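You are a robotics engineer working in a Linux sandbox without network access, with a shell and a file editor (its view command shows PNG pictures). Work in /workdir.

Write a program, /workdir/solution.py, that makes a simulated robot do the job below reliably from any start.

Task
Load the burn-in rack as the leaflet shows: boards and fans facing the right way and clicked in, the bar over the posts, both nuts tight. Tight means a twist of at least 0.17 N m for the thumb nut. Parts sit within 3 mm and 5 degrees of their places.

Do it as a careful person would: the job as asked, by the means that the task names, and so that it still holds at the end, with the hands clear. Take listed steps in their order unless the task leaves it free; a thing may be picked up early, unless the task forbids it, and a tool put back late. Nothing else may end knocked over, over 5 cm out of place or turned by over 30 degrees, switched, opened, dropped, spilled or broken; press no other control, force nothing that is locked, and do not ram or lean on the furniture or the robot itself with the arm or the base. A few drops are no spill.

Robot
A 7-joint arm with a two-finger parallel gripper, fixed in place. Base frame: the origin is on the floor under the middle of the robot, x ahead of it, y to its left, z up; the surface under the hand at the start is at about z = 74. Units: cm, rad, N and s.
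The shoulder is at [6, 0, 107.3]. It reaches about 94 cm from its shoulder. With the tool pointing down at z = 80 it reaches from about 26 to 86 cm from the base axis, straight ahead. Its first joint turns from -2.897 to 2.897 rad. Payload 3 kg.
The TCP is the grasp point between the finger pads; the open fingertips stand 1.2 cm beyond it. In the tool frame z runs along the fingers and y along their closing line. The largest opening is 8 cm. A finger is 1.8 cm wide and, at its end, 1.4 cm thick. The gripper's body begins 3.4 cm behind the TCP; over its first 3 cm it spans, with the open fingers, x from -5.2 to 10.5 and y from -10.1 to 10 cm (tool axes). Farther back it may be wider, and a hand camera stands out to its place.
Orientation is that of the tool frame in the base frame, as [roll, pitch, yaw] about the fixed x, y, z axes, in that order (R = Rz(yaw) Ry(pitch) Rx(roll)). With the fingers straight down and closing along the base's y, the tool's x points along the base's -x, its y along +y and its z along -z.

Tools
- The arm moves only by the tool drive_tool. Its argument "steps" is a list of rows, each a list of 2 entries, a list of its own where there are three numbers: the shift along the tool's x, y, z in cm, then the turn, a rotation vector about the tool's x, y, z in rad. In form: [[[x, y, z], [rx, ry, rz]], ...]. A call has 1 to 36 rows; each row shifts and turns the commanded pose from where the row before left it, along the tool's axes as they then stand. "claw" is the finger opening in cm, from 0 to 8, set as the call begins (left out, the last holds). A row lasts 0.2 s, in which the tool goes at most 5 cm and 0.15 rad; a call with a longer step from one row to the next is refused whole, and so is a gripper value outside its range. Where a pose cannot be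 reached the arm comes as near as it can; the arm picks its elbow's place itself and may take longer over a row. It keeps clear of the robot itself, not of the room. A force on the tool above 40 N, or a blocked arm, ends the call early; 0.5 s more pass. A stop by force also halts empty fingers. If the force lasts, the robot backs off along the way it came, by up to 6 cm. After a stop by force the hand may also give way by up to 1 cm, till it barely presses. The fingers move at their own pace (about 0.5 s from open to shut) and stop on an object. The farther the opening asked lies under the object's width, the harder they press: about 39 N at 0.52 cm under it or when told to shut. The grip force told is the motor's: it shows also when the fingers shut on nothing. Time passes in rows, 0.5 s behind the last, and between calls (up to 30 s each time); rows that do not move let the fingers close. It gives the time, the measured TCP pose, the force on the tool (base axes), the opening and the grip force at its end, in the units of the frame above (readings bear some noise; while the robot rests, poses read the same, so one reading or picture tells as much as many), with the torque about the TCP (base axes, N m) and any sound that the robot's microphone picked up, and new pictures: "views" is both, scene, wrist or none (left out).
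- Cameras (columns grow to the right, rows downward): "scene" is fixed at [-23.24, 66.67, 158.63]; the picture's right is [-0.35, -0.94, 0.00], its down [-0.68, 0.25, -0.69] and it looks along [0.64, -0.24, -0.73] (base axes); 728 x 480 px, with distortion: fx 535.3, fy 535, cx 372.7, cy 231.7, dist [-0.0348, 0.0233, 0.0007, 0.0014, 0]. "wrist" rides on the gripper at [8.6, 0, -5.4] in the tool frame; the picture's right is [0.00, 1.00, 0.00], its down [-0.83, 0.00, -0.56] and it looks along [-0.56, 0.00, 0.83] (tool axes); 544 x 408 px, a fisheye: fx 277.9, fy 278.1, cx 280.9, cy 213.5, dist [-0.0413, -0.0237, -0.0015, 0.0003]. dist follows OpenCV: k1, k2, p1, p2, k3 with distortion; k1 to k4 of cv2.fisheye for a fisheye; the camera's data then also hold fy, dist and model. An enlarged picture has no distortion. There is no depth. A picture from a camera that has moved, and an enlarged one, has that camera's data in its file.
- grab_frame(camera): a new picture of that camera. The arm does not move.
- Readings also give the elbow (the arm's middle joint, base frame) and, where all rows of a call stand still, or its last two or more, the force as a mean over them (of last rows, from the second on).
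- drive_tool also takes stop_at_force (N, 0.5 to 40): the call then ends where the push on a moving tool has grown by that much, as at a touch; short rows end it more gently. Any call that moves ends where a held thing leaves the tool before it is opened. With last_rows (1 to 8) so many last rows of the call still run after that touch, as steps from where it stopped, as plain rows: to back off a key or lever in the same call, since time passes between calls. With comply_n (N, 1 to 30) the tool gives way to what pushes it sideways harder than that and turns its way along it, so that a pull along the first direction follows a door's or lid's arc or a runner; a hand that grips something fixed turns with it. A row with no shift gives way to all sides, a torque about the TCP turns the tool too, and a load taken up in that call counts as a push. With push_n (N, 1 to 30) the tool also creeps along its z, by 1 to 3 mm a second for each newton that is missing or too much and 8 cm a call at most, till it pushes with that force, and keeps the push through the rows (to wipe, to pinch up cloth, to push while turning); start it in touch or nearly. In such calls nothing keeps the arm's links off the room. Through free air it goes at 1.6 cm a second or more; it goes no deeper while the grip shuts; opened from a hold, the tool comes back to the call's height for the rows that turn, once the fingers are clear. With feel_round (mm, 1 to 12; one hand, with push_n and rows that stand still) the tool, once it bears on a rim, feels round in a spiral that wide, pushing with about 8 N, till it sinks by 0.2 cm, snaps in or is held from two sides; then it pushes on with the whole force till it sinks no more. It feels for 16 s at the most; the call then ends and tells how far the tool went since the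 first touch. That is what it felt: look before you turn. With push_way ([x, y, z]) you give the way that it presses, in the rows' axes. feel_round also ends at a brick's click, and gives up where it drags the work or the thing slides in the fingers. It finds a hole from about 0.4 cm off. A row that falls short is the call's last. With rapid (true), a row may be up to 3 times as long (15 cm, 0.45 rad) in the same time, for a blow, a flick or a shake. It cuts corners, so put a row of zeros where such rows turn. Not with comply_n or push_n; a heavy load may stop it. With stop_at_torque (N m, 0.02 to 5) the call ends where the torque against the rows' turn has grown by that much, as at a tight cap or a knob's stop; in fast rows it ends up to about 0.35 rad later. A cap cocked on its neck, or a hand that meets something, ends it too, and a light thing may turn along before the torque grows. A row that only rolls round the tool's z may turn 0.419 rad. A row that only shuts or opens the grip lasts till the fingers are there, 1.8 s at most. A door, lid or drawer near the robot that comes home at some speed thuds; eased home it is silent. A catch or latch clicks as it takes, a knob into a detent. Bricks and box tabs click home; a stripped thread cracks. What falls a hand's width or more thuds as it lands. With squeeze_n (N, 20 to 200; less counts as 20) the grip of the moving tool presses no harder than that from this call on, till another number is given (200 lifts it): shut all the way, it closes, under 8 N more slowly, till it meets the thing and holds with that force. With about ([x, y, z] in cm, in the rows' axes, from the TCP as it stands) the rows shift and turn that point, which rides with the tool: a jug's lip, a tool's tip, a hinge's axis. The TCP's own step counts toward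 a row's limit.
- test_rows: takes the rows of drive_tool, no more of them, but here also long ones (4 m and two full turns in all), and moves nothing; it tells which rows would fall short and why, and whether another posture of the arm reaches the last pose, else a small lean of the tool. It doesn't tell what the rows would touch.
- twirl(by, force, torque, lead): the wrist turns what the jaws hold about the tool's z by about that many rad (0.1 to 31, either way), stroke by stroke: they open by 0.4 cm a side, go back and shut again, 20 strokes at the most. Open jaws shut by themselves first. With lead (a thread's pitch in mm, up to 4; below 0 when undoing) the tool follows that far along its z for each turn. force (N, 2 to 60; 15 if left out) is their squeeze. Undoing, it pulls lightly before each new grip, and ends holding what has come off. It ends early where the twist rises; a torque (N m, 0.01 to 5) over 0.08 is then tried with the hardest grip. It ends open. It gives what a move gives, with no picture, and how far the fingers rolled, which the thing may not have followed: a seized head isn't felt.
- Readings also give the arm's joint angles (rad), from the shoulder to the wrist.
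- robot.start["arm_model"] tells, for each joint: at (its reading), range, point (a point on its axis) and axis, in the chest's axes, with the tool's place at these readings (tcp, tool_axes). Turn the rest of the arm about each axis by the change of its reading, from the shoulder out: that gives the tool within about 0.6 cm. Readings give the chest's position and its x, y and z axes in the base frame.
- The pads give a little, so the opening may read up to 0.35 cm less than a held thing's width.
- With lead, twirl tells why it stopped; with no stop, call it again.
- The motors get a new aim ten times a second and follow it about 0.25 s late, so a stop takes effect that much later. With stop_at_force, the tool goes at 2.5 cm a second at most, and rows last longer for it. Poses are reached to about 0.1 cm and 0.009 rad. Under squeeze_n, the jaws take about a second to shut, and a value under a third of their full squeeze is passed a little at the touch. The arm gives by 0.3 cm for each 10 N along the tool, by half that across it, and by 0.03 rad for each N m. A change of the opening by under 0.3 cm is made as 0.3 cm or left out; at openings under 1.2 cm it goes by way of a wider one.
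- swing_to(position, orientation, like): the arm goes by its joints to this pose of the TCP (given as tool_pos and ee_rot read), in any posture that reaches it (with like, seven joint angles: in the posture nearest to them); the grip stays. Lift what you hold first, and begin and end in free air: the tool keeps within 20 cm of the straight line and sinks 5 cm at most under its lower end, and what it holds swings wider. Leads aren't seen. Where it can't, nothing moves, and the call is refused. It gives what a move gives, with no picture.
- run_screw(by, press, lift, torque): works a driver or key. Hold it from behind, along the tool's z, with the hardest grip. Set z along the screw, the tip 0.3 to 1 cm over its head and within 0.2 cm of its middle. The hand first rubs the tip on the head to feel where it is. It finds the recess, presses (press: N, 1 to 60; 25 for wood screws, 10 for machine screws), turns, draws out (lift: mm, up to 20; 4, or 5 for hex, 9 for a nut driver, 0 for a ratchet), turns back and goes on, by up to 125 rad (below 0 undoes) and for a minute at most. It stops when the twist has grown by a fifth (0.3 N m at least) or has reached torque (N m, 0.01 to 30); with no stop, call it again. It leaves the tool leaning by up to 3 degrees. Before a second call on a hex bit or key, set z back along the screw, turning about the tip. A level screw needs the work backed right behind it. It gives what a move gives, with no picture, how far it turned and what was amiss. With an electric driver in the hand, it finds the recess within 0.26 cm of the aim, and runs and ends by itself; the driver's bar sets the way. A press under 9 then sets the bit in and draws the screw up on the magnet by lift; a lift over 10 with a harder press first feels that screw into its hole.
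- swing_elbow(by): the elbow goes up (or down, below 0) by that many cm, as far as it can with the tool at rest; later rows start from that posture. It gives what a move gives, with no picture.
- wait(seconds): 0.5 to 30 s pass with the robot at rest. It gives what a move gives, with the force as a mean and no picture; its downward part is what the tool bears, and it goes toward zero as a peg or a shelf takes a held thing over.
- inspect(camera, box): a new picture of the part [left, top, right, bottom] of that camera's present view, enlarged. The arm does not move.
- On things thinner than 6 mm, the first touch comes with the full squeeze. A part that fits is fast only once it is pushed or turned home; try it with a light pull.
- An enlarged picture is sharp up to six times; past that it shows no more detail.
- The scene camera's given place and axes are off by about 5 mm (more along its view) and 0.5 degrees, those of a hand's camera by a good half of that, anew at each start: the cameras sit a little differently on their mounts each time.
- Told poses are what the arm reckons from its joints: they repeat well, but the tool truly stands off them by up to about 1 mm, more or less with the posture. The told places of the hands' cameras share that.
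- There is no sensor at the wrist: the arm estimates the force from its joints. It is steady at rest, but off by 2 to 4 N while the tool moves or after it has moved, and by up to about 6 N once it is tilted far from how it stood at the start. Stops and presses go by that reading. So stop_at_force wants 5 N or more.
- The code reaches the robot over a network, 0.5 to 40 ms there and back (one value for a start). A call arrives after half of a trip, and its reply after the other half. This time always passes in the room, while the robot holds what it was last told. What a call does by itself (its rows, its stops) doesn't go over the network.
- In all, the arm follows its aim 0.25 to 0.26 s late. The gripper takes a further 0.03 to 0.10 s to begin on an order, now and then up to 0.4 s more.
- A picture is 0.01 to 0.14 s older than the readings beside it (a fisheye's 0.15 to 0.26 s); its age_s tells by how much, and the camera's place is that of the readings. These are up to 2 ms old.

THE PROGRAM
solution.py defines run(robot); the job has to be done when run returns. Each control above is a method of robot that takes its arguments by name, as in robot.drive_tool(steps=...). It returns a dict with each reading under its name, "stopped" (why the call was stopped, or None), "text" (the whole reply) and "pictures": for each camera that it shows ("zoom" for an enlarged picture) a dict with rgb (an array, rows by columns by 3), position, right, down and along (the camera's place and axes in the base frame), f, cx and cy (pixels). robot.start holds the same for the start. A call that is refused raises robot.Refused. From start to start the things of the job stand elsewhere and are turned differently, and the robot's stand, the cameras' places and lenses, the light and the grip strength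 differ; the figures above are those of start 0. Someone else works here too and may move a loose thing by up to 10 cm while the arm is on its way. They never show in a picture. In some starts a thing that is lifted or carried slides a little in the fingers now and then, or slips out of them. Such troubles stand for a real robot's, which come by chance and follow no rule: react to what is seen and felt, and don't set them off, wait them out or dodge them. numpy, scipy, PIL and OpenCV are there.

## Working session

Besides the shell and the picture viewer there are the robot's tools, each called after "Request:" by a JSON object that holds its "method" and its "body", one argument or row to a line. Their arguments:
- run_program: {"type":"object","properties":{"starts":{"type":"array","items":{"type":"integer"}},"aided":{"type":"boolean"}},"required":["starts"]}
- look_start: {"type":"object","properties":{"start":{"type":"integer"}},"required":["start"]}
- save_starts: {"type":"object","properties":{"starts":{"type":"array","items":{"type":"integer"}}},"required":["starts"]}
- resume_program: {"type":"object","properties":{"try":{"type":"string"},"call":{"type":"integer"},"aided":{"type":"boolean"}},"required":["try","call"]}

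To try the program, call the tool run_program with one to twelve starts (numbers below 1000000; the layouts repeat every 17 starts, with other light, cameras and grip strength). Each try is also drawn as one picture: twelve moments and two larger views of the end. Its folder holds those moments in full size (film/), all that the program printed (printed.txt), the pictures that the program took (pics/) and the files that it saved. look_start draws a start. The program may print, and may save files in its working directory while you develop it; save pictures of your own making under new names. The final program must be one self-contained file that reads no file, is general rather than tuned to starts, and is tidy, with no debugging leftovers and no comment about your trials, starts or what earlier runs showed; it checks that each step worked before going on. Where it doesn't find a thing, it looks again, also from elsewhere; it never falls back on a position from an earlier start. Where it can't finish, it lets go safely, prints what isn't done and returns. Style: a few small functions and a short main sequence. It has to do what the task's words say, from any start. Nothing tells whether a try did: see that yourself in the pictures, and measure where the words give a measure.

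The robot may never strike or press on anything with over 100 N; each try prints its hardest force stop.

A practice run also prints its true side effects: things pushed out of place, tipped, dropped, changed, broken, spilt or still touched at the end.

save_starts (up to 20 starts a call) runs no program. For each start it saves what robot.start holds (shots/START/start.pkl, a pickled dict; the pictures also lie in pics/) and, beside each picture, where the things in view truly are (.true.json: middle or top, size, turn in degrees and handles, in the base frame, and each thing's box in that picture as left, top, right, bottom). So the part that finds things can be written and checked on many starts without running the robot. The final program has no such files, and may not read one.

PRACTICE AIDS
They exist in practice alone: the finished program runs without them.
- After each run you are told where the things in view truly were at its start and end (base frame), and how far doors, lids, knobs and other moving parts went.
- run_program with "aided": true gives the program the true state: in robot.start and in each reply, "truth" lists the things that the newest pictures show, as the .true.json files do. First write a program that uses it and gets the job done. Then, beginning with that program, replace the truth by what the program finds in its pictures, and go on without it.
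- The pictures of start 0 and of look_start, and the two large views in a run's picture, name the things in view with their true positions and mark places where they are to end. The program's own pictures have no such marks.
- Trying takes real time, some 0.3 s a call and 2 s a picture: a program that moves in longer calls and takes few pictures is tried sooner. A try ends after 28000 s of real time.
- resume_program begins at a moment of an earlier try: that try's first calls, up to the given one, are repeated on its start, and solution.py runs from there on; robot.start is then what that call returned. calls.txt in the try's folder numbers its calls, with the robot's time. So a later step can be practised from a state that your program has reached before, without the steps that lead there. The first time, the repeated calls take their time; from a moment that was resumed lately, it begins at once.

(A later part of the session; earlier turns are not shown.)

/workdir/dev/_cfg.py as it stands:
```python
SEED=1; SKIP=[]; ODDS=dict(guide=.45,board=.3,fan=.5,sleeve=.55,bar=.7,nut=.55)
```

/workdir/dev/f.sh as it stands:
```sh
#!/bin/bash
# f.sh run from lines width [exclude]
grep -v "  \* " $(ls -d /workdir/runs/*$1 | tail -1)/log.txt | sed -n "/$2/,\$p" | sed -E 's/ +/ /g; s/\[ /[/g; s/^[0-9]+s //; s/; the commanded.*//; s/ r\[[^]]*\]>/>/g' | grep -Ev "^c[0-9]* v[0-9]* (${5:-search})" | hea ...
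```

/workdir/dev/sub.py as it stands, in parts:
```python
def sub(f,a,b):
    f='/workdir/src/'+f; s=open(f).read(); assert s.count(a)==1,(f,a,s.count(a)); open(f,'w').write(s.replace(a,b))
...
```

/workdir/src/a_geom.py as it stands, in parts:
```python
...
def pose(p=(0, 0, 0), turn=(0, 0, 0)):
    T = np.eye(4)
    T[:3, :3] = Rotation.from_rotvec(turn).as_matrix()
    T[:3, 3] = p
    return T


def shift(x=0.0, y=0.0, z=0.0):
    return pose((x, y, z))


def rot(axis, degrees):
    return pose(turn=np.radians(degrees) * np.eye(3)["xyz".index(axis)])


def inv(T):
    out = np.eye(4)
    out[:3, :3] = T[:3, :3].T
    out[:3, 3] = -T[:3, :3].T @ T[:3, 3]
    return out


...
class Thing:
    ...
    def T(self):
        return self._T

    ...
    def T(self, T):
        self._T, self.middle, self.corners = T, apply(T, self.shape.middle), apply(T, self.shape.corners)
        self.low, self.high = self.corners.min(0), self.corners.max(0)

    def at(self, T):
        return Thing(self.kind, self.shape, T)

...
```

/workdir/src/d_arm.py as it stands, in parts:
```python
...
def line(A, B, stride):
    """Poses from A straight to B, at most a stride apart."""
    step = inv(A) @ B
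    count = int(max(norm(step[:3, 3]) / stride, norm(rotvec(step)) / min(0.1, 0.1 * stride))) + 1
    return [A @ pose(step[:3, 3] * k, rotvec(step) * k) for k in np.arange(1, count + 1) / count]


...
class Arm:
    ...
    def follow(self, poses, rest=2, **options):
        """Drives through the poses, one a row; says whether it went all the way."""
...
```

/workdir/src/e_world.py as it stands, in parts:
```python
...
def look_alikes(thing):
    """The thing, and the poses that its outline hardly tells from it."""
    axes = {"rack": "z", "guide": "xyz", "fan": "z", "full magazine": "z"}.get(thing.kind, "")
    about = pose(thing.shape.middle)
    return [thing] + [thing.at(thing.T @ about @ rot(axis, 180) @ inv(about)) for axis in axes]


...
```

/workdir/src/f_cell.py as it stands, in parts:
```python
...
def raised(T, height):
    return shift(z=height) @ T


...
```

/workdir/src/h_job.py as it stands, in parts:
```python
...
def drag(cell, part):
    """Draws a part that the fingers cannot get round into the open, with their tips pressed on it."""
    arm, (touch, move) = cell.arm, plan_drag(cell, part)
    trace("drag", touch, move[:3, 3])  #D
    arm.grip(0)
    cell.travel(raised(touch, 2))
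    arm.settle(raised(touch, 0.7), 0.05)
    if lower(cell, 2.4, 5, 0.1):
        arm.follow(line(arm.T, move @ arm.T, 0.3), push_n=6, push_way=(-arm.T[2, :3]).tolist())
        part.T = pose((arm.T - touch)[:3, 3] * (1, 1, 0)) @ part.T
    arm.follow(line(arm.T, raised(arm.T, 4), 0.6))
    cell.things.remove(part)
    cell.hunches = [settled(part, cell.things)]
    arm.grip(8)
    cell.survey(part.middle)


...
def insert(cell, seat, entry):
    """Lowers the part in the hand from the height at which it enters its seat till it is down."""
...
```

```bash
cd /workdir && cp -r src /tmp/src_bak4 && cat dev/slips.py; python dev/slips.py 031; for d in runs/031_*; do echo $d $(grep -c "no low way" $d/log.txt) $(tail -1 $d/log.txt | cut -d' ' -f1); grep -E "TROUBLE|drag|unwound|joints" $d/log.txt | cut -c1-170; done
```

```text
import glob,re,sys
for d in sorted(glob.glob('/workdir/runs/'+sys.argv[1]+'_start*')):
    try: L=open(d+'/log.txt').read().split('\n')
    except: continue
    step='';out=[]
    for i,l in enumerate(L):
        if '=====' in l: step=l.split('=====')[1].strip().replace(' ','')
        if 'left the tool' in l and '  * ' in l:
            m=re.search(r'\} ([\d.]+) \[([^\]]*)\].*row (\d+)',l)
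            if m: out.append(f"{step}:SLIP z{float(m[2].split()[2])-74:.0f} row{m[3]}")
        m=re.search(r' load \[.*<\[([^\]]*)\] r\[([^\]]*)\]',l)
        if m:
            p=[float(x) for x in m[1].split()]; r=[float(x) for x in m[2].split()]
            if abs(r[1])>4 or abs(p[0])>.45 or abs(p[2])>.45:
                s=f"{step}:slide({p[0]:.1f},{p[2]:.1f},{r[1]:.0f})"
                if not out or out[-1].split(':')[0]!=step or 'SLIP' in out[-1]: out.append(s)
    print(d.split('/')[-1],step,'|',' '.join(out))
031_start34 nut14 | 
031_start35 nut14 | sleeve10:SLIP z13 row4 sleeve11:SLIP z9 row26 nut13:SLIP z8 row36 nut13:SLIP z3 row6
031_start36 nut14 | 
031_start37 nut14 | 
031_start39 nut14 | board6:slide(0.1,0.6,-1)
031_start42 nut14 | nut13:SLIP z4 row17
031_start43 nut14 | 
031_start46 nut14 | guide1:SLIP z7 row11 board6:SLIP z12 row6 fan8:slide(-0.2,1.2,1)
031_start47 nut14 | sleeve10:SLIP z13 row5 sleeve10:SLIP z8 row23
031_start48 nut14 | board4:SLIP z11 row27 board4:slide(0.6,0.7,2) board7:SLIP z10 row30 board7:SLIP z8 row23 fan9:SLIP z8 row6
031_start49 nut14 | board6:slide(-0.0,0.7,-0)
031_start50 nut14 | 
runs/031_start34 0 2664s
runs/031_start35 1 3229s
1573s c612 v121 TROUBLE a part has slipped out of the fingers
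1788s c714 v140 TROUBLE a part has slipped out of the fingers
2245s c792 v154 joints [-0.83 0.81 1.16 2.55 0.52 0.09 -1.98] [47.89 24.85 82.6 ]
2526s c942 v179 TROUBLE a part has slipped out of the fingers
2566s c965 v184 drag <[46.24 63.64 78.  ] r[-46.59 173.87   0.  ]> [-14.33  10.61  -0.  ]
2634s c992 v189 drag <[45.53 64.06 77.89] r[-46.59 173.87   0.  ]> [-13.04   9.67  -0.  ]
2791s c1041 v195 TROUBLE a part has slipped out of the fingers
runs/031_start36 0 2518s
runs/031_start37 0 2684s
603s c156 v33 joints [0.64 0.11 0.82 2.48 -0.15 0.59 -1.55] [10.73 47.19 90.06]
604s c157 v33 joints [0.64 0.11 0.82 2.48 -0.15 0.59 -1.55] [10.73 47.19 90.06]
605s c158 v33 joints [0.64 0.11 0.82 2.48 -0.15 0.59 -1.55] [10.73 47.19 90.06]
652s c185 v37 joints [0.40 0.23 0.70 2.51 -0.31 0.47 -0.88] [25.07 42.41 85.53]
655s c186 v37 joints [0.27 0.14 0.74 2.45 -0.17 0.59 -1.23] [31.05 41.37 89.75]
657s c187 v37 joints [0.27 0.14 0.74 2.45 -0.17 0.59 -1.23] [31.04 41.37 89.74]
659s c188 v37 joints [0.27 0.14 0.74 2.45 -0.17 0.59 -1.23] [31.04 41.37 89.74]
662s c190 v38 joints [0.27 0.14 0.74 2.45 -0.17 0.59 -1.23] [31.05 41.37 89.75]
666s c192 v39 joints [0.28 0.19 0.72 2.45 -0.22 0.56 -1.18] [31.02 41.53 88.37]
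667s c193 v39 joints [0.28 0.18 0.72 2.45 -0.23 0.55 -1.17] [31.11 41.57 88.36]
669s c194 v39 joints [0.28 0.19 0.72 2.45 -0.22 0.55 -1.18] [31.01 41.54 88.34]
669s c195 v39 joints [0.29 0.19 0.72 2.45 -0.23 0.56 -1.17] [31.04 41.51 88.33]
670s c196 v39 joints [0.28 0.18 0.72 2.46 -0.23 0.55 -1.18] [31.07 41.55 88.38]
671s c197 v39 joints [0.28 0.18 0.72 2.46 -0.23 0.55 -1.18] [31.07 41.55 88.38]
674s c199 v40 joints [0.28 0.18 0.72 2.46 -0.23 0.55 -1.18] [31.07 41.55 88.39]
677s c201 v41 joints [0.28 0.19 0.72 2.45 -0.23 0.55 -1.18] [31.08 41.55 88.18]
678s c202 v41 joints [0.28 0.19 0.72 2.45 -0.23 0.55 -1.18] [31.08 41.55 88.18]
680s c203 v41 joints [0.29 0.20 0.71 2.44 -0.25 0.56 -1.17] [31.06 41.56 88.06]
680s c204 v41 joints [0.29 0.19 0.72 2.46 -0.24 0.54 -1.17] [31.07 41.55 88.16]
682s c205 v41 joints [0.28 0.19 0.72 2.45 -0.23 0.55 -1.18] [31.08 41.56 88.16]
698s c211 v42 joints [0.27 0.17 0.73 2.45 -0.20 0.57 -1.20] [31.05 41.52 88.96]
698s c212 v42 joints [0.27 0.17 0.73 2.45 -0.20 0.57 -1.20] [31.05 41.52 88.95]
702s c214 v43 joints [0.58 0.24 0.87 2.36 -0.30 0.65 -0.93] [11.43 50.39 90.24]
1881s c733 v143 joints [0.05 -0.03 0.83 2.65 0.02 0.47 -0.74] [33.57 33.32 89.39]
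1889s c734 v143 joints [-0.05 0.29 0.92 2.32 -0.33 0.78 -2.46] [37.78 37.89 89.45]
1895s c735 v143 joints [-0.07 0.38 0.94 2.26 -0.41 0.83 -2.78] [38.81 38.59 88.79]
1897s c736 v143 joints [0.01 0.35 0.85 2.26 -0.34 0.82 -2.83] [38.81 38.61 88.79]
1898s c737 v143 joints [0.01 0.35 0.85 2.26 -0.34 0.82 -2.83] [38.82 38.6  88.8 ]
1902s c739 v144 joints [0.04 0.39 0.82 2.26 -0.39 0.79 -2.79] [38.92 38.79 87.19]
1905s c740 v144 joints [0.03 0.39 0.83 2.26 -0.38 0.79 -2.80] [38.87 38.8  87.3 ]
1907s c741 v144 joints [0.03 0.39 0.83 2.26 -0.38 0.79 -2.81] [38.87 38.8  87.26]
1908s c742 v144 joints [0.04 0.38 0.82 2.26 -0.39 0.79 -2.79] [38.9  38.69 87.24]
1909s c743 v144 joints [0.04 0.38 0.82 2.26 -0.39 0.79 -2.79] [38.88 38.8  87.31]
1911s c744 v144 joints [0.04 0.38 0.82 2.26 -0.39 0.79 -2.79] [38.88 38.8  87.3 ]
1915s c746 v145 joints [0.04 0.40 0.82 2.25 -0.39 0.80 -2.80] [38.83 38.8  87.  ]
1915s c747 v145 joints [0.04 0.40 0.82 2.25 -0.38 0.80 -2.79] [38.91 38.84 87.05]
1917s c748 v145 joints [0.04 0.40 0.82 2.25 -0.38 0.80 -2.79] [38.91 38.84 87.05]
1918s c749 v145 joints [0.04 0.39 0.82 2.26 -0.39 0.79 -2.80] [38.82 38.81 87.03]
1918s c750 v145 joints [0.04 0.39 0.82 2.25 -0.39 0.80 -2.79] [38.89 38.76 87.09]
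1922s c751 v145 joints [0.07 0.43 0.79 2.25 -0.43 0.77 -2.76] [38.88 38.8  85.43]
1925s c752 v145 joints [0.07 0.44 0.79 2.25 -0.43 0.77 -2.76] [38.9  38.82 85.42]
1927s c753 v145 joints [0.07 0.44 0.79 2.25 -0.43 0.77 -2.76] [38.91 38.83 85.42]
1930s c754 v145 joints [0.07 0.44 0.78 2.27 -0.46 0.73 -2.75] [38.8  38.85 84.77]
1931s c755 v145 joints [0.07 0.44 0.78 2.27 -0.46 0.73 -2.75] [38.8  38.84 84.77]
1936s c757 v146 joints [0.07 0.44 0.78 2.26 -0.46 0.73 -2.75] [38.81 38.87 84.77]
1937s c758 v146 joints [0.07 0.44 0.78 2.26 -0.46 0.73 -2.75] [38.81 38.87 84.77]
1938s c759 v146 joints [0.11 0.49 0.76 2.14 -0.46 0.81 -2.76] [41.19 41.22 86.09]
1939s c760 v146 joints [0.11 0.49 0.76 2.14 -0.46 0.81 -2.76] [41.19 41.21 86.09]
runs/031_start39 0 2569s
runs/031_start42 0 2869s
402s c63 v19 drag <[ 69.81 -54.91  80.1 ] r[145.57 -84.04  25.67]> [-9.44 -0.11 -0.  ]
2009s c827 v154 TROUBLE a part has slipped out of the fingers
2080s c869 v160 TROUBLE the fingers did not get round the nut
2518s c1007 v181 joints [-1.10 0.47 0.75 2.63 0.61 -0.07 -1.57] [ 47.73 -14.2   78.25]
runs/031_start43 1 2866s
2765s c960 v174 joints [1.88 1.22 -1.38 2.09 1.35 1.24 1.96] [50.82 33.08 85.18]
2765s c961 v174 joints [1.88 1.22 -1.37 2.09 1.36 1.24 1.96] [50.77 33.17 84.89]
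2766s c962 v174 joints [1.88 1.23 -1.37 2.08 1.35 1.24 1.97] [50.87 33.14 84.78]
2766s c963 v174 joints [1.88 1.22 -1.37 2.08 1.35 1.24 1.97] [50.89 33.24 84.88]
2767s c964 v174 joints [1.88 1.22 -1.37 2.09 1.35 1.24 1.96] [50.81 33.12 84.88]
2797s c965 v174 joints [1.52 0.59 -0.88 2.15 0.72 0.72 0.10] [50.85 33.16 84.93]
2798s c966 v174 joints [1.50 0.58 -0.85 2.15 0.69 0.70 -0.02] [50.82 33.2  84.94]
2798s c967 v174 joints [1.47 0.56 -0.82 2.15 0.66 0.69 -0.13] [50.81 33.2  84.92]
2798s c968 v174 joints [1.46 0.56 -0.82 2.16 0.65 0.69 -0.26] [50.84 33.16 84.95]
2799s c969 v174 joints [1.44 0.55 -0.79 2.16 0.62 0.68 -0.37] [50.81 33.2  84.95]
2800s c970 v174 joints [1.41 0.53 -0.76 2.16 0.59 0.67 -0.49] [50.81 33.19 84.93]
2800s c971 v174 joints [1.39 0.52 -0.73 2.16 0.57 0.66 -0.60] [50.84 33.2  84.96]
2801s c972 v174 joints [1.38 0.51 -0.73 2.16 0.56 0.66 -0.73] [50.86 33.19 84.97]
2808s c977 v174 joints [1.38 0.52 -0.72 2.16 0.56 0.66 -0.65] [50.86 33.16 84.9 ]
2810s c978 v174 joints [1.42 0.54 -0.77 2.16 0.61 0.67 -0.47] [50.85 33.16 84.9 ]
2811s c979 v174 joints [1.45 0.55 -0.80 2.16 0.64 0.68 -0.27] [50.86 33.16 84.9 ]
2813s c980 v174 joints [1.49 0.58 -0.85 2.15 0.69 0.70 -0.08] [50.83 33.16 84.9 ]
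2814s c981 v174 joints [1.52 0.60 -0.88 2.15 0.72 0.71 0.12] [50.84 33.16 84.9 ]
2816s c982 v174 joints [1.55 0.61 -0.90 2.15 0.74 0.73 0.31] [50.82 33.17 84.91]
2817s c983 v174 joints [1.58 0.65 -0.94 2.15 0.79 0.75 0.51] [50.82 33.17 84.91]
2819s c984 v174 joints [1.61 0.67 -0.97 2.14 0.82 0.77 0.72] [50.8  33.2  84.91]
2819s c985 v174 joints [1.61 0.67 -0.97 2.14 0.82 0.77 0.72] [50.8  33.2  84.91]
2820s c986 v174 joints [1.71 0.59 -1.10 2.15 0.72 0.84 0.78] [50.8  33.21 89.93]
2821s c987 v174 joints [1.71 0.59 -1.10 2.15 0.72 0.84 0.78] [50.81 33.21 89.93]
2823s c989 v175 joints [1.71 0.59 -1.10 2.15 0.72 0.84 0.78] [50.81 33.21 89.93]
2825s c990 v175 joints [2.66 0.29 -1.75 2.25 0.35 0.98 0.70] [ 35.36  41.79 102.01]
2825s c991 v175 joints [2.66 0.29 -1.75 2.25 0.35 0.98 0.70] [ 35.36  41.79 102.01]
2829s c993 v176 joints [2.63 0.45 -1.85 2.33 0.52 1.01 -0.59] [ 38.49  36.23 101.92]
2830s c994 v176 joints [2.63 0.45 -1.85 2.33 0.52 1.01 -0.59] [ 38.49  36.22 101.91]
2835s c996 v177 joints [1.69 0.33 -0.98 1.95 0.31 1.03 -2.57] [ 48.21  41.93 101.93]
2835s c997 v177 joints [1.69 0.33 -0.98 1.95 0.31 1.03 -2.57] [ 48.21  41.93 101.93]
2836s c998 v177 joints [1.55 0.27 -0.82 1.95 0.23 1.02 -2.52] [ 48.2   41.94 101.92]
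2836s c999 v177 joints [1.55 0.27 -0.82 1.95 0.23 1.02 -2.52] [ 48.2   41.95 101.93]
runs/031_start46 2 2902s
567s c114 v27 joints [0.76 0.55 -0.79 2.27 0.73 0.59 0.74] [58.03 -4.47 82.19]
568s c115 v27 joints [0.76 0.55 -0.79 2.27 0.73 0.59 0.74] [58.04 -4.47 82.2 ]
595s c135 v29 TROUBLE a part has slipped out of the fingers
1308s c458 v90 TROUBLE a part has slipped out of the fingers
runs/031_start47 0 3322s
2059s c751 v142 TROUBLE a part has slipped out of the fingers
2418s c840 v158 joints [-0.56 0.80 0.84 2.19 0.25 -0.02 -1.29] [65.58 18.97 82.51]
2501s c876 v165 TROUBLE a part has slipped out of the fingers
runs/031_start48 0 3268s
878s c283 v57 TROUBLE a part has slipped out of the fingers
968s c302 v62 joints [-0.10 0.49 0.73 2.51 0.06 0.11 -1.23] [42.31 33.25 80.53]
1461s c571 v108 TROUBLE a part has slipped out of the fingers
1585s c607 v115 TROUBLE a part has slipped out of the fingers
2436s c911 v171 TROUBLE a part has slipped out of the fingers
2784s c1101 v207 joints [0.21 -0.25 0.76 2.62 0.27 0.72 -0.82] [30.54 34.41 95.13]
2784s c1102 v207 joints [0.21 -0.25 0.76 2.62 0.27 0.72 -0.82] [30.54 34.41 95.13]
2785s c1103 v207 joints [0.21 -0.25 0.76 2.62 0.27 0.72 -0.82] [30.54 34.41 95.13]
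2790s c1105 v208 joints [0.21 -0.25 0.76 2.62 0.27 0.72 -0.82] [30.54 34.41 95.13]
2850s c1151 v216 drag <[86.13 19.37 77.47] r[166.49 -44.61  29.36]> [-5.74 -5.82 -0.  ]
runs/031_start49 0 2689s
1538s c539 v102 joints [-0.72 0.66 1.00 2.44 0.48 0.23 -1.90] [52.17 21.34 82.05]
runs/031_start50 0 3248s
38s c20 v6 joints [0.28 0.34 0.74 1.66 -0.24 0.98 -3.11] [ 46.78  55.38 112.65]
1556s c533 v108 TROUBLE the fan is no longer where it was
1718s c563 v113 TROUBLE the fingers did not get round the fan
2243s c700 v138 joints [-0.76 0.87 0.99 2.34 -0.20 0.21 -1.37] [55.26 23.67 81.61]
2246s c701 v138 joints [-0.80 0.86 1.02 2.39 -0.20 0.20 -1.36] [54.   23.2  82.05]
```

```bash
cd /workdir && cat > final.sh <<'EOF'
#!/bin/bash
cd /workdir; cat src/[a-y]_*.py | grep -v '#D$' > solution.py; python -m pyflakes solution.py; python -m py_compile solution.py; wc -l solution.py; grep -nE "trace\(\"|_STATE|keep_view|watchdog|checkpoint" solution.py
EOF
chmod +x final.sh; ./final.sh; cp solution.py /tmp/final_031.py; grep -n "40 N\|force" runs/031_start35/log.txt | grep -v stop_at_force | grep -v twirl | cut -c1-420 | head; dev/f.sh 031_start35 "===== nut 13" 70 170 "search|joints"
```

```text
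1771 solution.py
303:2655s c1004 v189   * drive_tool {'push_n': 6, 'push_way': [-0.004999979166692403, 0.0015926330083669284, 0.9999862317694344]} 1972.90 [36.37 70.71 75.20] [0.30 0.20 -0.40] 0.00 stops so far: 1, the hardest at 40 N | stopped in row 5: the force on the tool passed its limit at 40 N (the readings are from after the stop); the commanded pose is now the measured one
304:2656s c1005 v189   * drive_tool {} 1975.20 [36.45 70.72 79.14] [-0.40 -1.50 -1.20] 0.00 stops so far: 1, the hardest at 40 N
305:2657s c1006 v189   * drive_tool {'claw': 8.0} 1976.90 [36.45 70.72 79.14] [-0.40 -1.60 -1.20] 8.00 stops so far: 1, the hardest at 40 N
306:2660s c1007 v189   * drive_tool {} 1981.40 [30.94 68.17 97.06] [1.50 -0.10 -0.80] 8.00 stops so far: 1, the hardest at 40 N
307:2661s c1008 v189   * drive_tool {} 1982.10 [30.94 68.17 97.06] [1.50 -0.10 -0.70] 8.00 stops so far: 1, the hardest at 40 N
308:2666s c1010 v190   * drive_tool {} 1989.00 [38.72 66.05 97.04] [-0.90 1.00 -0.50] 8.00 stops so far: 1, the hardest at 40 N
309:2666s c1011 v190   * drive_tool {} 1989.70 [38.72 66.05 97.04] [-0.90 1.10 -0.50] 8.00 stops so far: 1, the hardest at 40 N
310:2670s c1013 v191   * drive_tool {} 1994.90 [41.59 70.93 97.07] [0.30 -0.20 0.30] 8.00 stops so far: 1, the hardest at 40 N
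311:2670s c1014 v191   * drive_tool {} 1995.60 [41.60 70.93 97.07] [0.30 -0.30 0.30] 8.00 stops so far: 1, the hardest at 40 N
314:2681s c1016 v192   * drive_tool {} 2003.70 [40.84 66.24 82.46] [-0.90 -1.50 -0.10] 8.00 stops so far: 1, the hardest at 40 N
c918 v175 ===== nut 13
c924 v177 size_up nut<[74.69 34.44 74.74] yaw -1.7 tilt 0.0> [0.88 0.93] [0.07 -0.03 -0.03]
c924 v177 plan nut (0, 1, 0) 0 True <[33.23 57.79 83.06]> lean 0.00 0.02
c928 v178 hover 0.97 <[-0. 0. -0.]>
c941 v179 load [0.71 0.69] <[-0.06 -0.11 -0.09]>
c942 v179 TROUBLE a part has slipped out of the fingers
c957 v182 surveyed [nut<[46.31 63.41 75.13] yaw -45.5 tilt 89.1>] missing []
c965 v184 size_up nut<[46.33 63.39 75.12] yaw -45.9 tilt 90.0> [0.86 0.92] [0.01 -0.02 -0.01]
c965 v184 drag <[46.24 63.64 78. ]> [-14.33 10.61 -0. ]
c984 v187 surveyed [nut<[45.08 64.38 75.15] yaw -37.8 tilt 90.1>] missing []
c992 v189 size_up nut<[45.04 64.33 75.12] yaw -38.4 tilt 90.0> [0.86 0.91] [-0.04 -0.05 -0.03]
c992 v189 drag <[45.53 64.06 77.89]> [-13.04 9.67 -0. ]
c1015 v192 surveyed [nut<[42.47 66.31 75.12] yaw -34.9 tilt 89.9>] missing []
c1021 v194 size_up nut<[42.44 66.28 75.11] yaw -34.7 tilt 90.0> [0.87 0.92] [-0.02 -0.03 -0.01]
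c1021 v194 plan nut (1, -1, -45) 20 False <[24.52 43.48 75.52]> lean 0.00 13.00
c1028 v195 hover 0.93 <[-0.01 -0.03 -0.01]>
c1041 v195 TROUBLE a part has slipped out of the fingers
c1056 v198 surveyed [nut<[42.83 67.7 74.74] yaw -1.9 tilt 1.1>] missing []
c1062 v200 size_up nut<[42.85 67.73 74.74] yaw 1.4 tilt 0.0> [0.86 0.90] [0.01 0.03 0. ]
c1062 v200 plan nut (0, 1, 0) 0 True <[33.23 57.79 83.06]> lean 0.00 0.02
c1066 v201 hover 0.97 <[0. 0.02 -0.01]>
c1077 v202 load [0.84] <[-0.02 -0.1 -0.07]>
c1082 v203 load [0.78] <[0.11 0. -0.02]>
c1084 v204 aim 0.74 <[-0.01 -0.07 -0.01]> off <[-0.13 -0.06 2.47]>
c1091 v205 load [0.88] <[0.14 0.04 -0.03]>
c1093 v206 aim 0.76 <[0.02 -0.04 0. ]> off <[-0.06 -0.09 0.96]>
c1099 v206 lowered <[-0.01 0.05 -0.16]> [-0.6 -1.1 0. ]
c1101 v207 load [0.97] <[0.14 0.02 -0.02]>
c1127 v207 twist 0.42 39.25 2.20
c1131 v208 sits nut [0.92] [0.02 0.03 -0.07] [0.02 -0. -0.02]
c1131 v208 ===== nut 14
c1137 v210 size_up nut<[58.86 27.52 75.55] yaw -0.6 tilt 0.0> [0.84 0.91] [0.05 0.03 0.01]
c1137 v210 plan nut (0, 1, 0) 0 True <[50.98 40.19 83.06]> lean 0.00 0.02
c1141 v211 hover 0.90 <[0.02 0. -0.02]>
c1153 v212 load [0.66 0.68] <[-0. -0.12 0.05]>
c1157 v213 load [0.83] <[0.08 -0.08 0.02]>
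c1159 v214 aim 0.76 <[-0.01 -0.01 0. ]> off <[-0.02 -0.11 2.52]>
c1166 v215 load [0.85] <[0.12 -0.08 0.04]>
c1168 v216 aim 0.57 <[-0.02 -0.02 -0.01]> off <[-0.04 -0.01 0.99]>
c1174 v216 lowered <[-0.06 0.07 -0.15]> [-1.7 -0.7 -1.2]
c1176 v217 load [0.96] <[0.08 -0.09 0.06]>
c1205 v217 twist 0.32 39.72 2.29
c1209 v218 sits nut [0.89] [0.03 0.01 -0.06] [0.05 0.1 0.01]
c1220 v221 sits guide [0.75 0.69 0.73 0.58] [-0. 0.02 0.06] [0.34 -0.01 -0.03]
c1220 v221 sits guide [0.81 0.63 0.78 0.58] [-0.01 -0.03 0.05] [-0.11 -0.15 -0.05]
c1220 v221 sits board [0.70] [0.01 -0.03 0.03] [-0.41 0.22 -0.16]
c1220 v221 sits board [0.61] [0.01 -0.08 0.12] [-0.73 0.03 1.92]
c1220 v221 sits board [0.80] [0. 0. 0.07] [-0. 0.39 -0.08]
c1220 v221 sits board [0.79] [0.01 -0.01 0.07] [0.02 0.22 0.01]
c1220 v221 sits board [0.80] [-0.01 -0.01 0.06] [-0.14 0.24 -0.23]
c1220 v221 sits board [0.84] [-0. -0.02 0.06] [-0.21 0.04 0.04]
c1220 v221 sits fan [0.90 0.60] [0.04 -0.01 0.12] [0.57 -0.02 0.17]
c1220 v221 sits fan [0.87 0.62] [0.01 0.02 0.11] [0.53 0.5 0.07]
c1220 v221 sits sleeve [0.89] [0.07 0.05 0.01] [-0.03 0.01 -0. ]
c1220 v221 sits sleeve [0.84] [0.02 -0.03 0. ] [0.02 -0.18 -0.02]
c1220 v221 sits bar [0.88] [0.05 -0.03 0.01] [0.15 -0.07 -0.21]
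c1220 v221 sits nut [0.88] [0.03 -0.03 0.03] [-0.09 0.15 -0.02]
c1220 v221 sits nut [0.85] [0.01 -0.02 0.01] [0.15 -0.1 -0.01]
python3.13: No module named pyflakes
```

```bash
cd /workdir && dev/f.sh 031_start42 "===== guide 0" 22 190 "search|joints"; grep -A6 " drag " runs/031_start42/log.txt | cut -c1-330; dev/f.sh 031_start48 "===== nut 14" 22 190 "search|joints";  grep -A3 " drag " runs/031_start48/log.txt | cut -c1-330
```

```text
c56 v17 ===== guide 0
c63 v19 size_up guide<[73.44 -53.89 76.1 ] yaw 11.3 tilt 0.1> [0.96 0.69 0.88 0.67 1.01] [0.08 0.02 -0.04]
c63 v19 drag <[69.81 -54.91 80.1 ]> [-9.44 -0.11 -0. ]
c85 v22 surveyed [guide<[64.25 -53.98 76.09] yaw 11.0 tilt 0.1>] missing []
c91 v24 size_up guide<[64.21 -54.01 76.1 ] yaw 10.9 tilt 0.0> [0.92 0.88 0.86 0.82 0.97] [-0.04 -0.03 0.01]
c91 v24 plan guide (3, 1, 0) 0 True <[65.56 -9.83 75.36]> lean 0.05 0.02
c97 v25 hover 0.99 <[0.05 0.01 -0.01]>
c102 v26 load [0.88] <[-0.03 0.15 0. ]>
c108 v27 load [0.93] <[-0.19 0.07 0.02]>
c108 v27 aim 0.68 <[-0.05 0.06 0.05]> off <[0.2 0.01 2.57]>
c115 v28 load [0.96] <[-0.18 0.06 0. ]>
c115 v28 aim 0.62 <[-0.06 0.05 0.04]> off <[-0.06 0.1 1.18]>
c121 v28 lowered <[0.03 -0.02 -0.03]> [0.3 0.2 2.4]
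c123 v29 load [0.83] <[-0.2 0.06 -0.03]>
c128 v30 sits guide [0.96 0.86 0.90 0.83] [0.02 0.06 -0.05] [0.08 -0.25 -0.07]
c128 v30 ===== guide 1
c136 v32 size_up guide<[74.18 -10.26 76.09] yaw 76.1 tilt 0.0> [0.93 0.68 0.86 0.66 0.99] [-0.02 0.13 -0.09]
c136 v32 plan guide (0, -1, 0) 0 True <[59.06 -9.83 75.36]> lean 0.04 0.02
c143 v33 hover 1.00 <[-0.05 -0.02 -0.02]>
c158 v34 load [0.97] <[-0.02 -0.09 0.04]>
c165 v35 load [0.95] <[-0.21 0.05 0.05]>
c165 v35 aim 0.67 <[0.04 -0.01 0.02]> off <[-0.34 -0.12 2.72]>
402s c63 v19 drag <[ 69.81 -54.91  80.1 ] r[145.57 -84.04  25.67]> [-9.44 -0.11 -0.  ]
407s c68 v19   * drive_tool {'stop_at_force': 5} 166.00 [69.84 -55.01 79.70] [1.50 -0.10 0.50] 0.00 stopped in row 17: the force on the tool changed by as much as was asked; the commanded pose now lies on the row's line, as far along as the tool got
424s c77 v20   * swing_elbow {'by': 20} 194.20 [59.25 -51.31 97.08] [2.40 0.90 1.60] 8.00 out of reach, approached as far as the arm can: row 1
430s c82 v21   * swing_elbow {'by': 20} 203.80 [66.84 -49.00 97.13] [1.40 0.40 0.80] 8.00 out of reach, approached as far as the arm can: row 1
445s c85 v22 search guide [0.92@64,-54/0]
445s c85 v22 surveyed [guide<[ 64.25 -53.98  76.09] yaw 11.0 tilt 0.1>] missing []
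459s c91 v24 size_up guide<[ 64.21 -54.01  76.1 ] yaw 10.9 tilt 0.0> [0.92 0.88 0.86 0.82 0.97] [-0.04 -0.03  0.01]
c1254 v229 ===== nut 14
c1260 v231 size_up nut<[75.5 28.56 75.6 ] yaw 1.9 tilt 0.0> [0.80 0.84] [0.06 0.04 0.07]
c1260 v231 plan nut (0, 1, 0) 0 True <[61.41 36.6 83.05]> lean 0.00 0.02
c1264 v232 hover 0.90 <[0.01 0.04 -0.01]>
c1275 v233 load [0.94] <[-0.05 -0.01 0.02]>
c1280 v234 load [0.81] <[-0.09 0.07 0.01]>
c1282 v235 aim 0.78 <[0. -0.02 -0. ]> off <[-0.1 0.03 2.56]>
c1289 v236 load [0.86] <[-0.07 0.09 0. ]>
c1291 v237 aim 0.62 <[0.01 -0.02 -0.01]> off <[0.03 0.03 0.98]>
c1297 v237 lowered <[0.02 0.05 0.44]> [-0.7 -0.8 0.6]
c1298 v237 eased 10 <[-0.03 0.13 -0.09]> [-4. -4. 9.]
c1300 v238 load [0.97] <[-0.06 0.09 0.03]>
c1332 v238 twist 0.32 38.01 2.31
c1336 v239 sits nut [0.91] [0.03 0.03 -0.04] [0.09 0.12 0.03]
c1348 v242 sits guide [0.64 0.53 0.62 0.48] [0.01 0.03 0.12] [0.01 -0. 0.06]
c1348 v242 sits guide [0.77 0.54 0.76 0.49] [-0.03 -0.01 0.06] [-0.17 -0.18 0.02]
c1348 v242 sits board [0.69] [-0.05 0.01 0.07] [-0.03 0.42 -0.29]
c1348 v242 sits board [0.66] [-0.05 -0.06 0.08] [-0.46 -0.32 0.19]
c1348 v242 sits board [0.71] [-0.06 -0.04 0.08] [-0.42 -0.16 0.06]
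c1348 v242 sits board [0.78] [-0.04 0.01 0.08] [0.05 0.09 0.15]
c1348 v242 sits board [0.80] [-0.02 0. 0.07] [-0.03 -0.02 0.1 ]
c1348 v242 sits board [0.85] [0.08 0.04 0.05] [0.2 -0.49 0.06]
2850s c1151 v216 drag <[86.13 19.37 77.47] r[166.49 -44.61  29.36]> [-5.74 -5.82 -0.  ]
2856s c1156 v216   * drive_tool {'stop_at_force': 5} 2375.80 [86.25 19.34 77.03] [1.70 -0.20 3.50] 0.00 stopped in row 15: the force on the tool changed by as much as was asked; the commanded pose now lies on the row's line, as far along as the tool got
2872s c1168 v219 search nut [0.90@80,14/0]
2872s c1168 v219 surveyed [nut<[80.2  14.36 74.76] yaw 125.1 tilt 0.4>] missing []
```

```bash
cd /workdir && dev/f.sh 031_start50 "===== fan 8" 60 170 "search|joints|load|aim"; echo; dev/f.sh 031_start42 "===== nut 13" 32 170 "search|joints|load|aim"
```

```text
c521 v105 ===== fan 8
c527 v107 size_up fan<[60.39 55.32 75.16] yaw -116.0 tilt 90.0> [0.72 0.61 0.77] [-0.11 0.03 -0.11]
c527 v107 plan fan (5, 1, 45) 0 False <[25.38 60. 75.26]> lean 0.04 0.00
c533 v108 hover 0.00 <[0.09 0. 0. ]>
c533 v108 TROUBLE the fan is no longer where it was
c546 v112 size_up fan<[67.45 49.38 75.12] yaw 156.1 tilt 90.0> [-0.34 -0.34 0.67 -0.34 -0.34 0.67 0.72] [7.06 -5.94 -0.03]
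c546 v112 plan fan (5, 1, 45) 0 False <[25.38 60. 75.26]> lean 0.03 0.00
c550 v113 hover 0.53 <[0.09 0.03 0.03]>
c561 v113 opening 6.94 <[-0.04 -0.1 -1.77]>
c563 v113 TROUBLE the fingers did not get round the fan
c577 v117 size_up fan<[72.65 30. 78.14] yaw -52.8 tilt 0.0> [0.65 0.45 0.65 0.65 0.40 0.65 0.68] [-0.03 0.08 0.08]
c577 v117 plan fan (0, 1, 0) 0 True <[46.03 58.93 75.34]> lean 0.03 0.02
c582 v118 hover 0.67 <[0.09 -0.01 -0.04]>
c615 v123 lowered <[-0.01 -0.03 0.5 ]> [0.8 -1.3 0. ]
c616 v123 eased 10 <[0.02 -0.04 0.12]> [-0.3 -1.8 8.4]
c619 v124 pressed 15 <[46.07 59.05 81.54]> [-2. -4.8 14. ]
c620 v124 pressed 20 <[46.09 59.07 81.52]> [-3. -6.4 19.4]
c621 v124 pressed 25 <[46.08 59.04 81.43]> [-6.8 -12.8 24.7]
c625 v125 sits fan [0.75 0.42] [-0.04 -0.07 -0.01] [1.25 -0.33 0.31]
c625 v125 ===== fan 9
c637 v129 size_up fan<[67.84 49.57 75.13] yaw -113.5 tilt 90.0> [0.52 0.47 0.77 0.52 0.47 0.77 0.81] [0.47 0.13 0. ]
c637 v129 plan fan (6, 1, -45) 0 False <[25.37 60. 75.26]> lean 0.02 0.00
c641 v130 hover 0.84 <[0.01 -0. -0. ]>
c677 v136 size_up fan<[22.01 60.11 75.18] yaw -89.9 tilt 90.0> [0.76 0.65 0.77 0.77 0.64 0.76 0.83] [0.01 0.11 -0.07]
c677 v136 plan fan (6, 1, 7) 0 False <[54. 23.99 74. ]> lean 51.98 38.00
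c683 v137 hover 0.92 <[0.05 -0. -0. ]>
c715 v141 size_up fan<[54.07 23.98 77.28] yaw 180.0 tilt 0.0> [0.80 0.61 0.85] [0.07 -0.02 -0.1 ]
c715 v141 plan fan (0, 1, 0) 0 True <[51.98 53. 75.35]> lean 0.03 0.02
c719 v142 hover 0.90 <[-0.03 0.01 0.01]>
c754 v147 lowered <[-0.01 -0.08 0.15]> [-0.8 0.7 1. ]
c757 v148 pressed 15 <[51.83 52.97 81.46]> [-4.1 -3.6 13.2]
c758 v148 pressed 20 <[51.81 52.93 81.37]> [-7.2 -9.2 20.8]
c762 v149 sits fan [0.77 0.46] [-0.01 -0.01 0.01] [1.13 0.66 -0.31]
c762 v149 ===== sleeve 10
c774 v153 size_up sleeve<[59.45 35.34 78.2 ] yaw -92.9 tilt 179.9> [0.57 0.58 0.57 0.58] [-0. -0.05 0.06]
c774 v153 plan sleeve (0, -1, 0) 0 True <[36.83 61.47 82.24]> lean 0.14 0.02
c779 v154 hover 0.99 <[0.01 0.04 0. ]>
c816 v159 lowered <[-0.01 0.03 -0.01]> [2. -0.3 0.9]
c823 v161 sits sleeve [1.00] [0.02 -0.04 0.02] [0.05 -0.35 0. ]
c823 v161 ===== sleeve 11
c831 v163 size_up sleeve<[68.44 23.41 78.22] yaw 7.0 tilt 0.0> [0.79 0.82] [-0.09 0.06 0.12]
c831 v163 plan sleeve (0, 1, 0) 0 True <[54.53 43.81 75.35]> lean 0.04 0.02
c835 v164 hover 0.98 <[0.03 0.04 -0.01]>
c873 v169 lowered <[0.04 -0.04 -0. ]> [0.7 -1.2 0.7]
c880 v171 sits sleeve [0.99] [0.02 0.05 0.03] [0.45 -0.34 -0.02]
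c880 v171 ===== bar 12
c889 v173 size_up bar<[33.43 36.36 76.74] yaw 139.8 tilt 0.0> [0.77 0.82] [-0. -0.04 0.05]
c889 v173 plan bar (0, -1, 0) 0 True <[45.68 52.64 82.24]> lean 0.01 0.02
c894 v174 hover 0.92 <[-0. 0.02 -0.01]>
c926 v177 lowered <[0. -0.05 -0.09]> [2.2 -0.8 0.2]
c933 v179 sits bar [0.83] [0.05 0.05 -0.08] [-0.05 -0.05 -0.05]
c933 v179 ===== nut 13
c939 v181 size_up nut<[65.53 27.33 75.49] yaw -0.4 tilt 0.0> [0.78 0.84] [-0.04 0.01 0.02]
c939 v181 plan nut (0, 1, 0) 0 True <[36.83 61.47 83.04]> lean 0.00 0.02
c943 v182 hover 0.96 <[0. 0.05 -0.01]>
c977 v187 lowered <[-0.02 0.05 -0.16]> [-0.2 -0.8 0.2]
c1006 v188 twist 0.26 54.04 2.16
c1010 v189 sits nut [0.93] [0.01 0.03 -0.09] [0.15 0.13 -0.03]
c1010 v189 ===== nut 14
c1016 v191 size_up nut<[62.74 36.55 75.45] yaw -0.1 tilt 0.0> [0.79 0.84] [-0.05 0.07 -0.05]

c799 v150 ===== nut 13
c807 v152 size_up nut<[64.47 -41.35 75.55] yaw -0.8 tilt 0.0> [0.86 0.92] [0.01 0.02 -0.02]
c807 v152 plan nut (0, -1, 0) 0 True <[64.4 2.67 83.06]> lean 0.01 0.02
c811 v153 hover 0.96 <[0.03 0. -0.01]>
c827 v154 TROUBLE a part has slipped out of the fingers
c844 v157 surveyed [nut<[53.91 -28.95 74.77] yaw -1.3 tilt 0.5>] missing []
c851 v159 size_up nut<[53.91 -28.96 74.73] yaw 1.6 tilt 0.0> [0.91 0.96] [-0. -0.02 -0.05]
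c851 v159 plan nut (0, -1, 0) 0 True <[64.4 2.67 83.06]> lean 0.00 0.02
c855 v160 hover 0.98 <[0.03 0. 0.01]>
c867 v160 opening 0.00 <[-0. -0.01 -0.02]>
c869 v160 TROUBLE the fingers did not get round the nut
c883 v164 size_up nut<[53.94 -28.96 74.75] yaw 1.6 tilt 0.0> [-0.29 -0.29 -0.24] [0. 0. 0.02]
c893 v167 surveyed [nut<[53.72 -21.58 74.76] yaw -1.3 tilt 0.3>] missing []
c899 v169 size_up nut<[53.72 -21.59 74.74] yaw -0.3 tilt 0.0> [0.82 0.91] [0. -0.01 -0.03]
c899 v169 plan nut (0, 1, 0) 0 True <[64.4 2.67 83.06]> lean 0.00 0.02
c904 v170 hover 0.99 <[-0. 0.03 -0. ]>
c936 v175 lowered <[0.04 0.06 -0.12]> [1.2 1.4 2.8]
c973 v176 twist 0.23 39.72 2.29
c977 v177 sits nut [0.90] [0.01 -0.05 -0.08] [0.12 0.08 -0.03]
c977 v177 ===== nut 14
c984 v179 size_up nut<[63.95 -26.77 74.77] yaw -2.6 tilt 0.0> [0.79 0.86] [0.11 -0. -0.09]
c984 v179 plan nut (1, -1, 25) 0 False <[48. -14. 74.]> lean 20.00 20.00
c990 v180 hover 0.91 <[0.02 0.01 -0. ]>
c1022 v184 size_up nut<[48.15 -13.95 74.75] yaw -58.7 tilt 0.0> [0.90 0.94] [0.15 0.05 -0. ]
c1022 v184 plan nut (0, -1, 0) 0 True <[64.42 -22.33 83.06]> lean 0.00 0.02
c1026 v185 hover 0.98 <[-0.01 -0. -0.01]>
c1061 v190 lowered <[-0.08 -0.04 -0.1 ]> [0.4 1.8 0.5]
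c1096 v191 twist 0.25 49.18 2.26
c1100 v192 sits nut [0.95] [-0.02 -0.04 -0.07] [0.18 0.08 -0.01]
c1110 v195 sits guide [0.80 0.56 0.71 0.51] [0.04 0.01 0.05] [-0.12 -0.2 -0.06]
c1110 v195 sits guide [0.76 0.55 0.72 0.50] [-0.05 0.01 0.07] [0.15 0.2 0.05]
c1110 v195 sits board [0.69] [-0. -0.03 0.08] [0.08 0.01 0.33]
```

```bash
cd /workdir && cat dev/sub.py && python - <<'EOF'
import sys; sys.path.insert(0,'dev')
from sub import *
sub('h_job.py','''        arm.follow(line(arm.T, move @ arm.T, 0.3), push_n=6, push_way=(-arm.T[2, :3]).tolist())
''','''        pressed = raised(arm.T, -0.2)
        arm.follow([pressed] + line(pressed, move @ pressed, 0.3), stop_at_force=18)
''')
sub('e_world.py','''    about = pose(thing.shape.middle)
    return [thing] + [thing.at(thing.T @ about @ rot(axis, 180) @ inv(about)) for axis in axes]
''','''    turns, about = [rot(axis, 180) for axis in axes], pose(thing.shape.middle)
    if thing.kind == "fan" and abs(thing.T[2, 1]) > 0.9:
        turns, about = turns + [rot("y", angle) for angle in (90, 180, 270)], shift(z=3.74)
    return [thing] + [thing.at(thing.T @ about @ turn @ inv(about)) for turn in turns]
''')
EOF
echo 'SEED=2; SKIP=[]; ODDS=dict(guide=.4,board=.3,fan=.45,sleeve=.45,bar=.6,nut=.5)' > dev/_cfg.py; ./build.sh dev/hook.py dev/_cfg.py dev/inject.py
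```

```text
def sub(f,a,b):
    f='/workdir/src/'+f; s=open(f).read(); assert s.count(a)==1,(f,a,s.count(a)); open(f,'w').write(s.replace(a,b))
def cut(f,a,b,new):
    f='/workdir/src/'+f; s=open(f).read(); i=s.index(a); j=s.index(b,i+1) if b else len(s); open(f,'w').write(s[:i]+new+s[j:])
1880 solution.py
```

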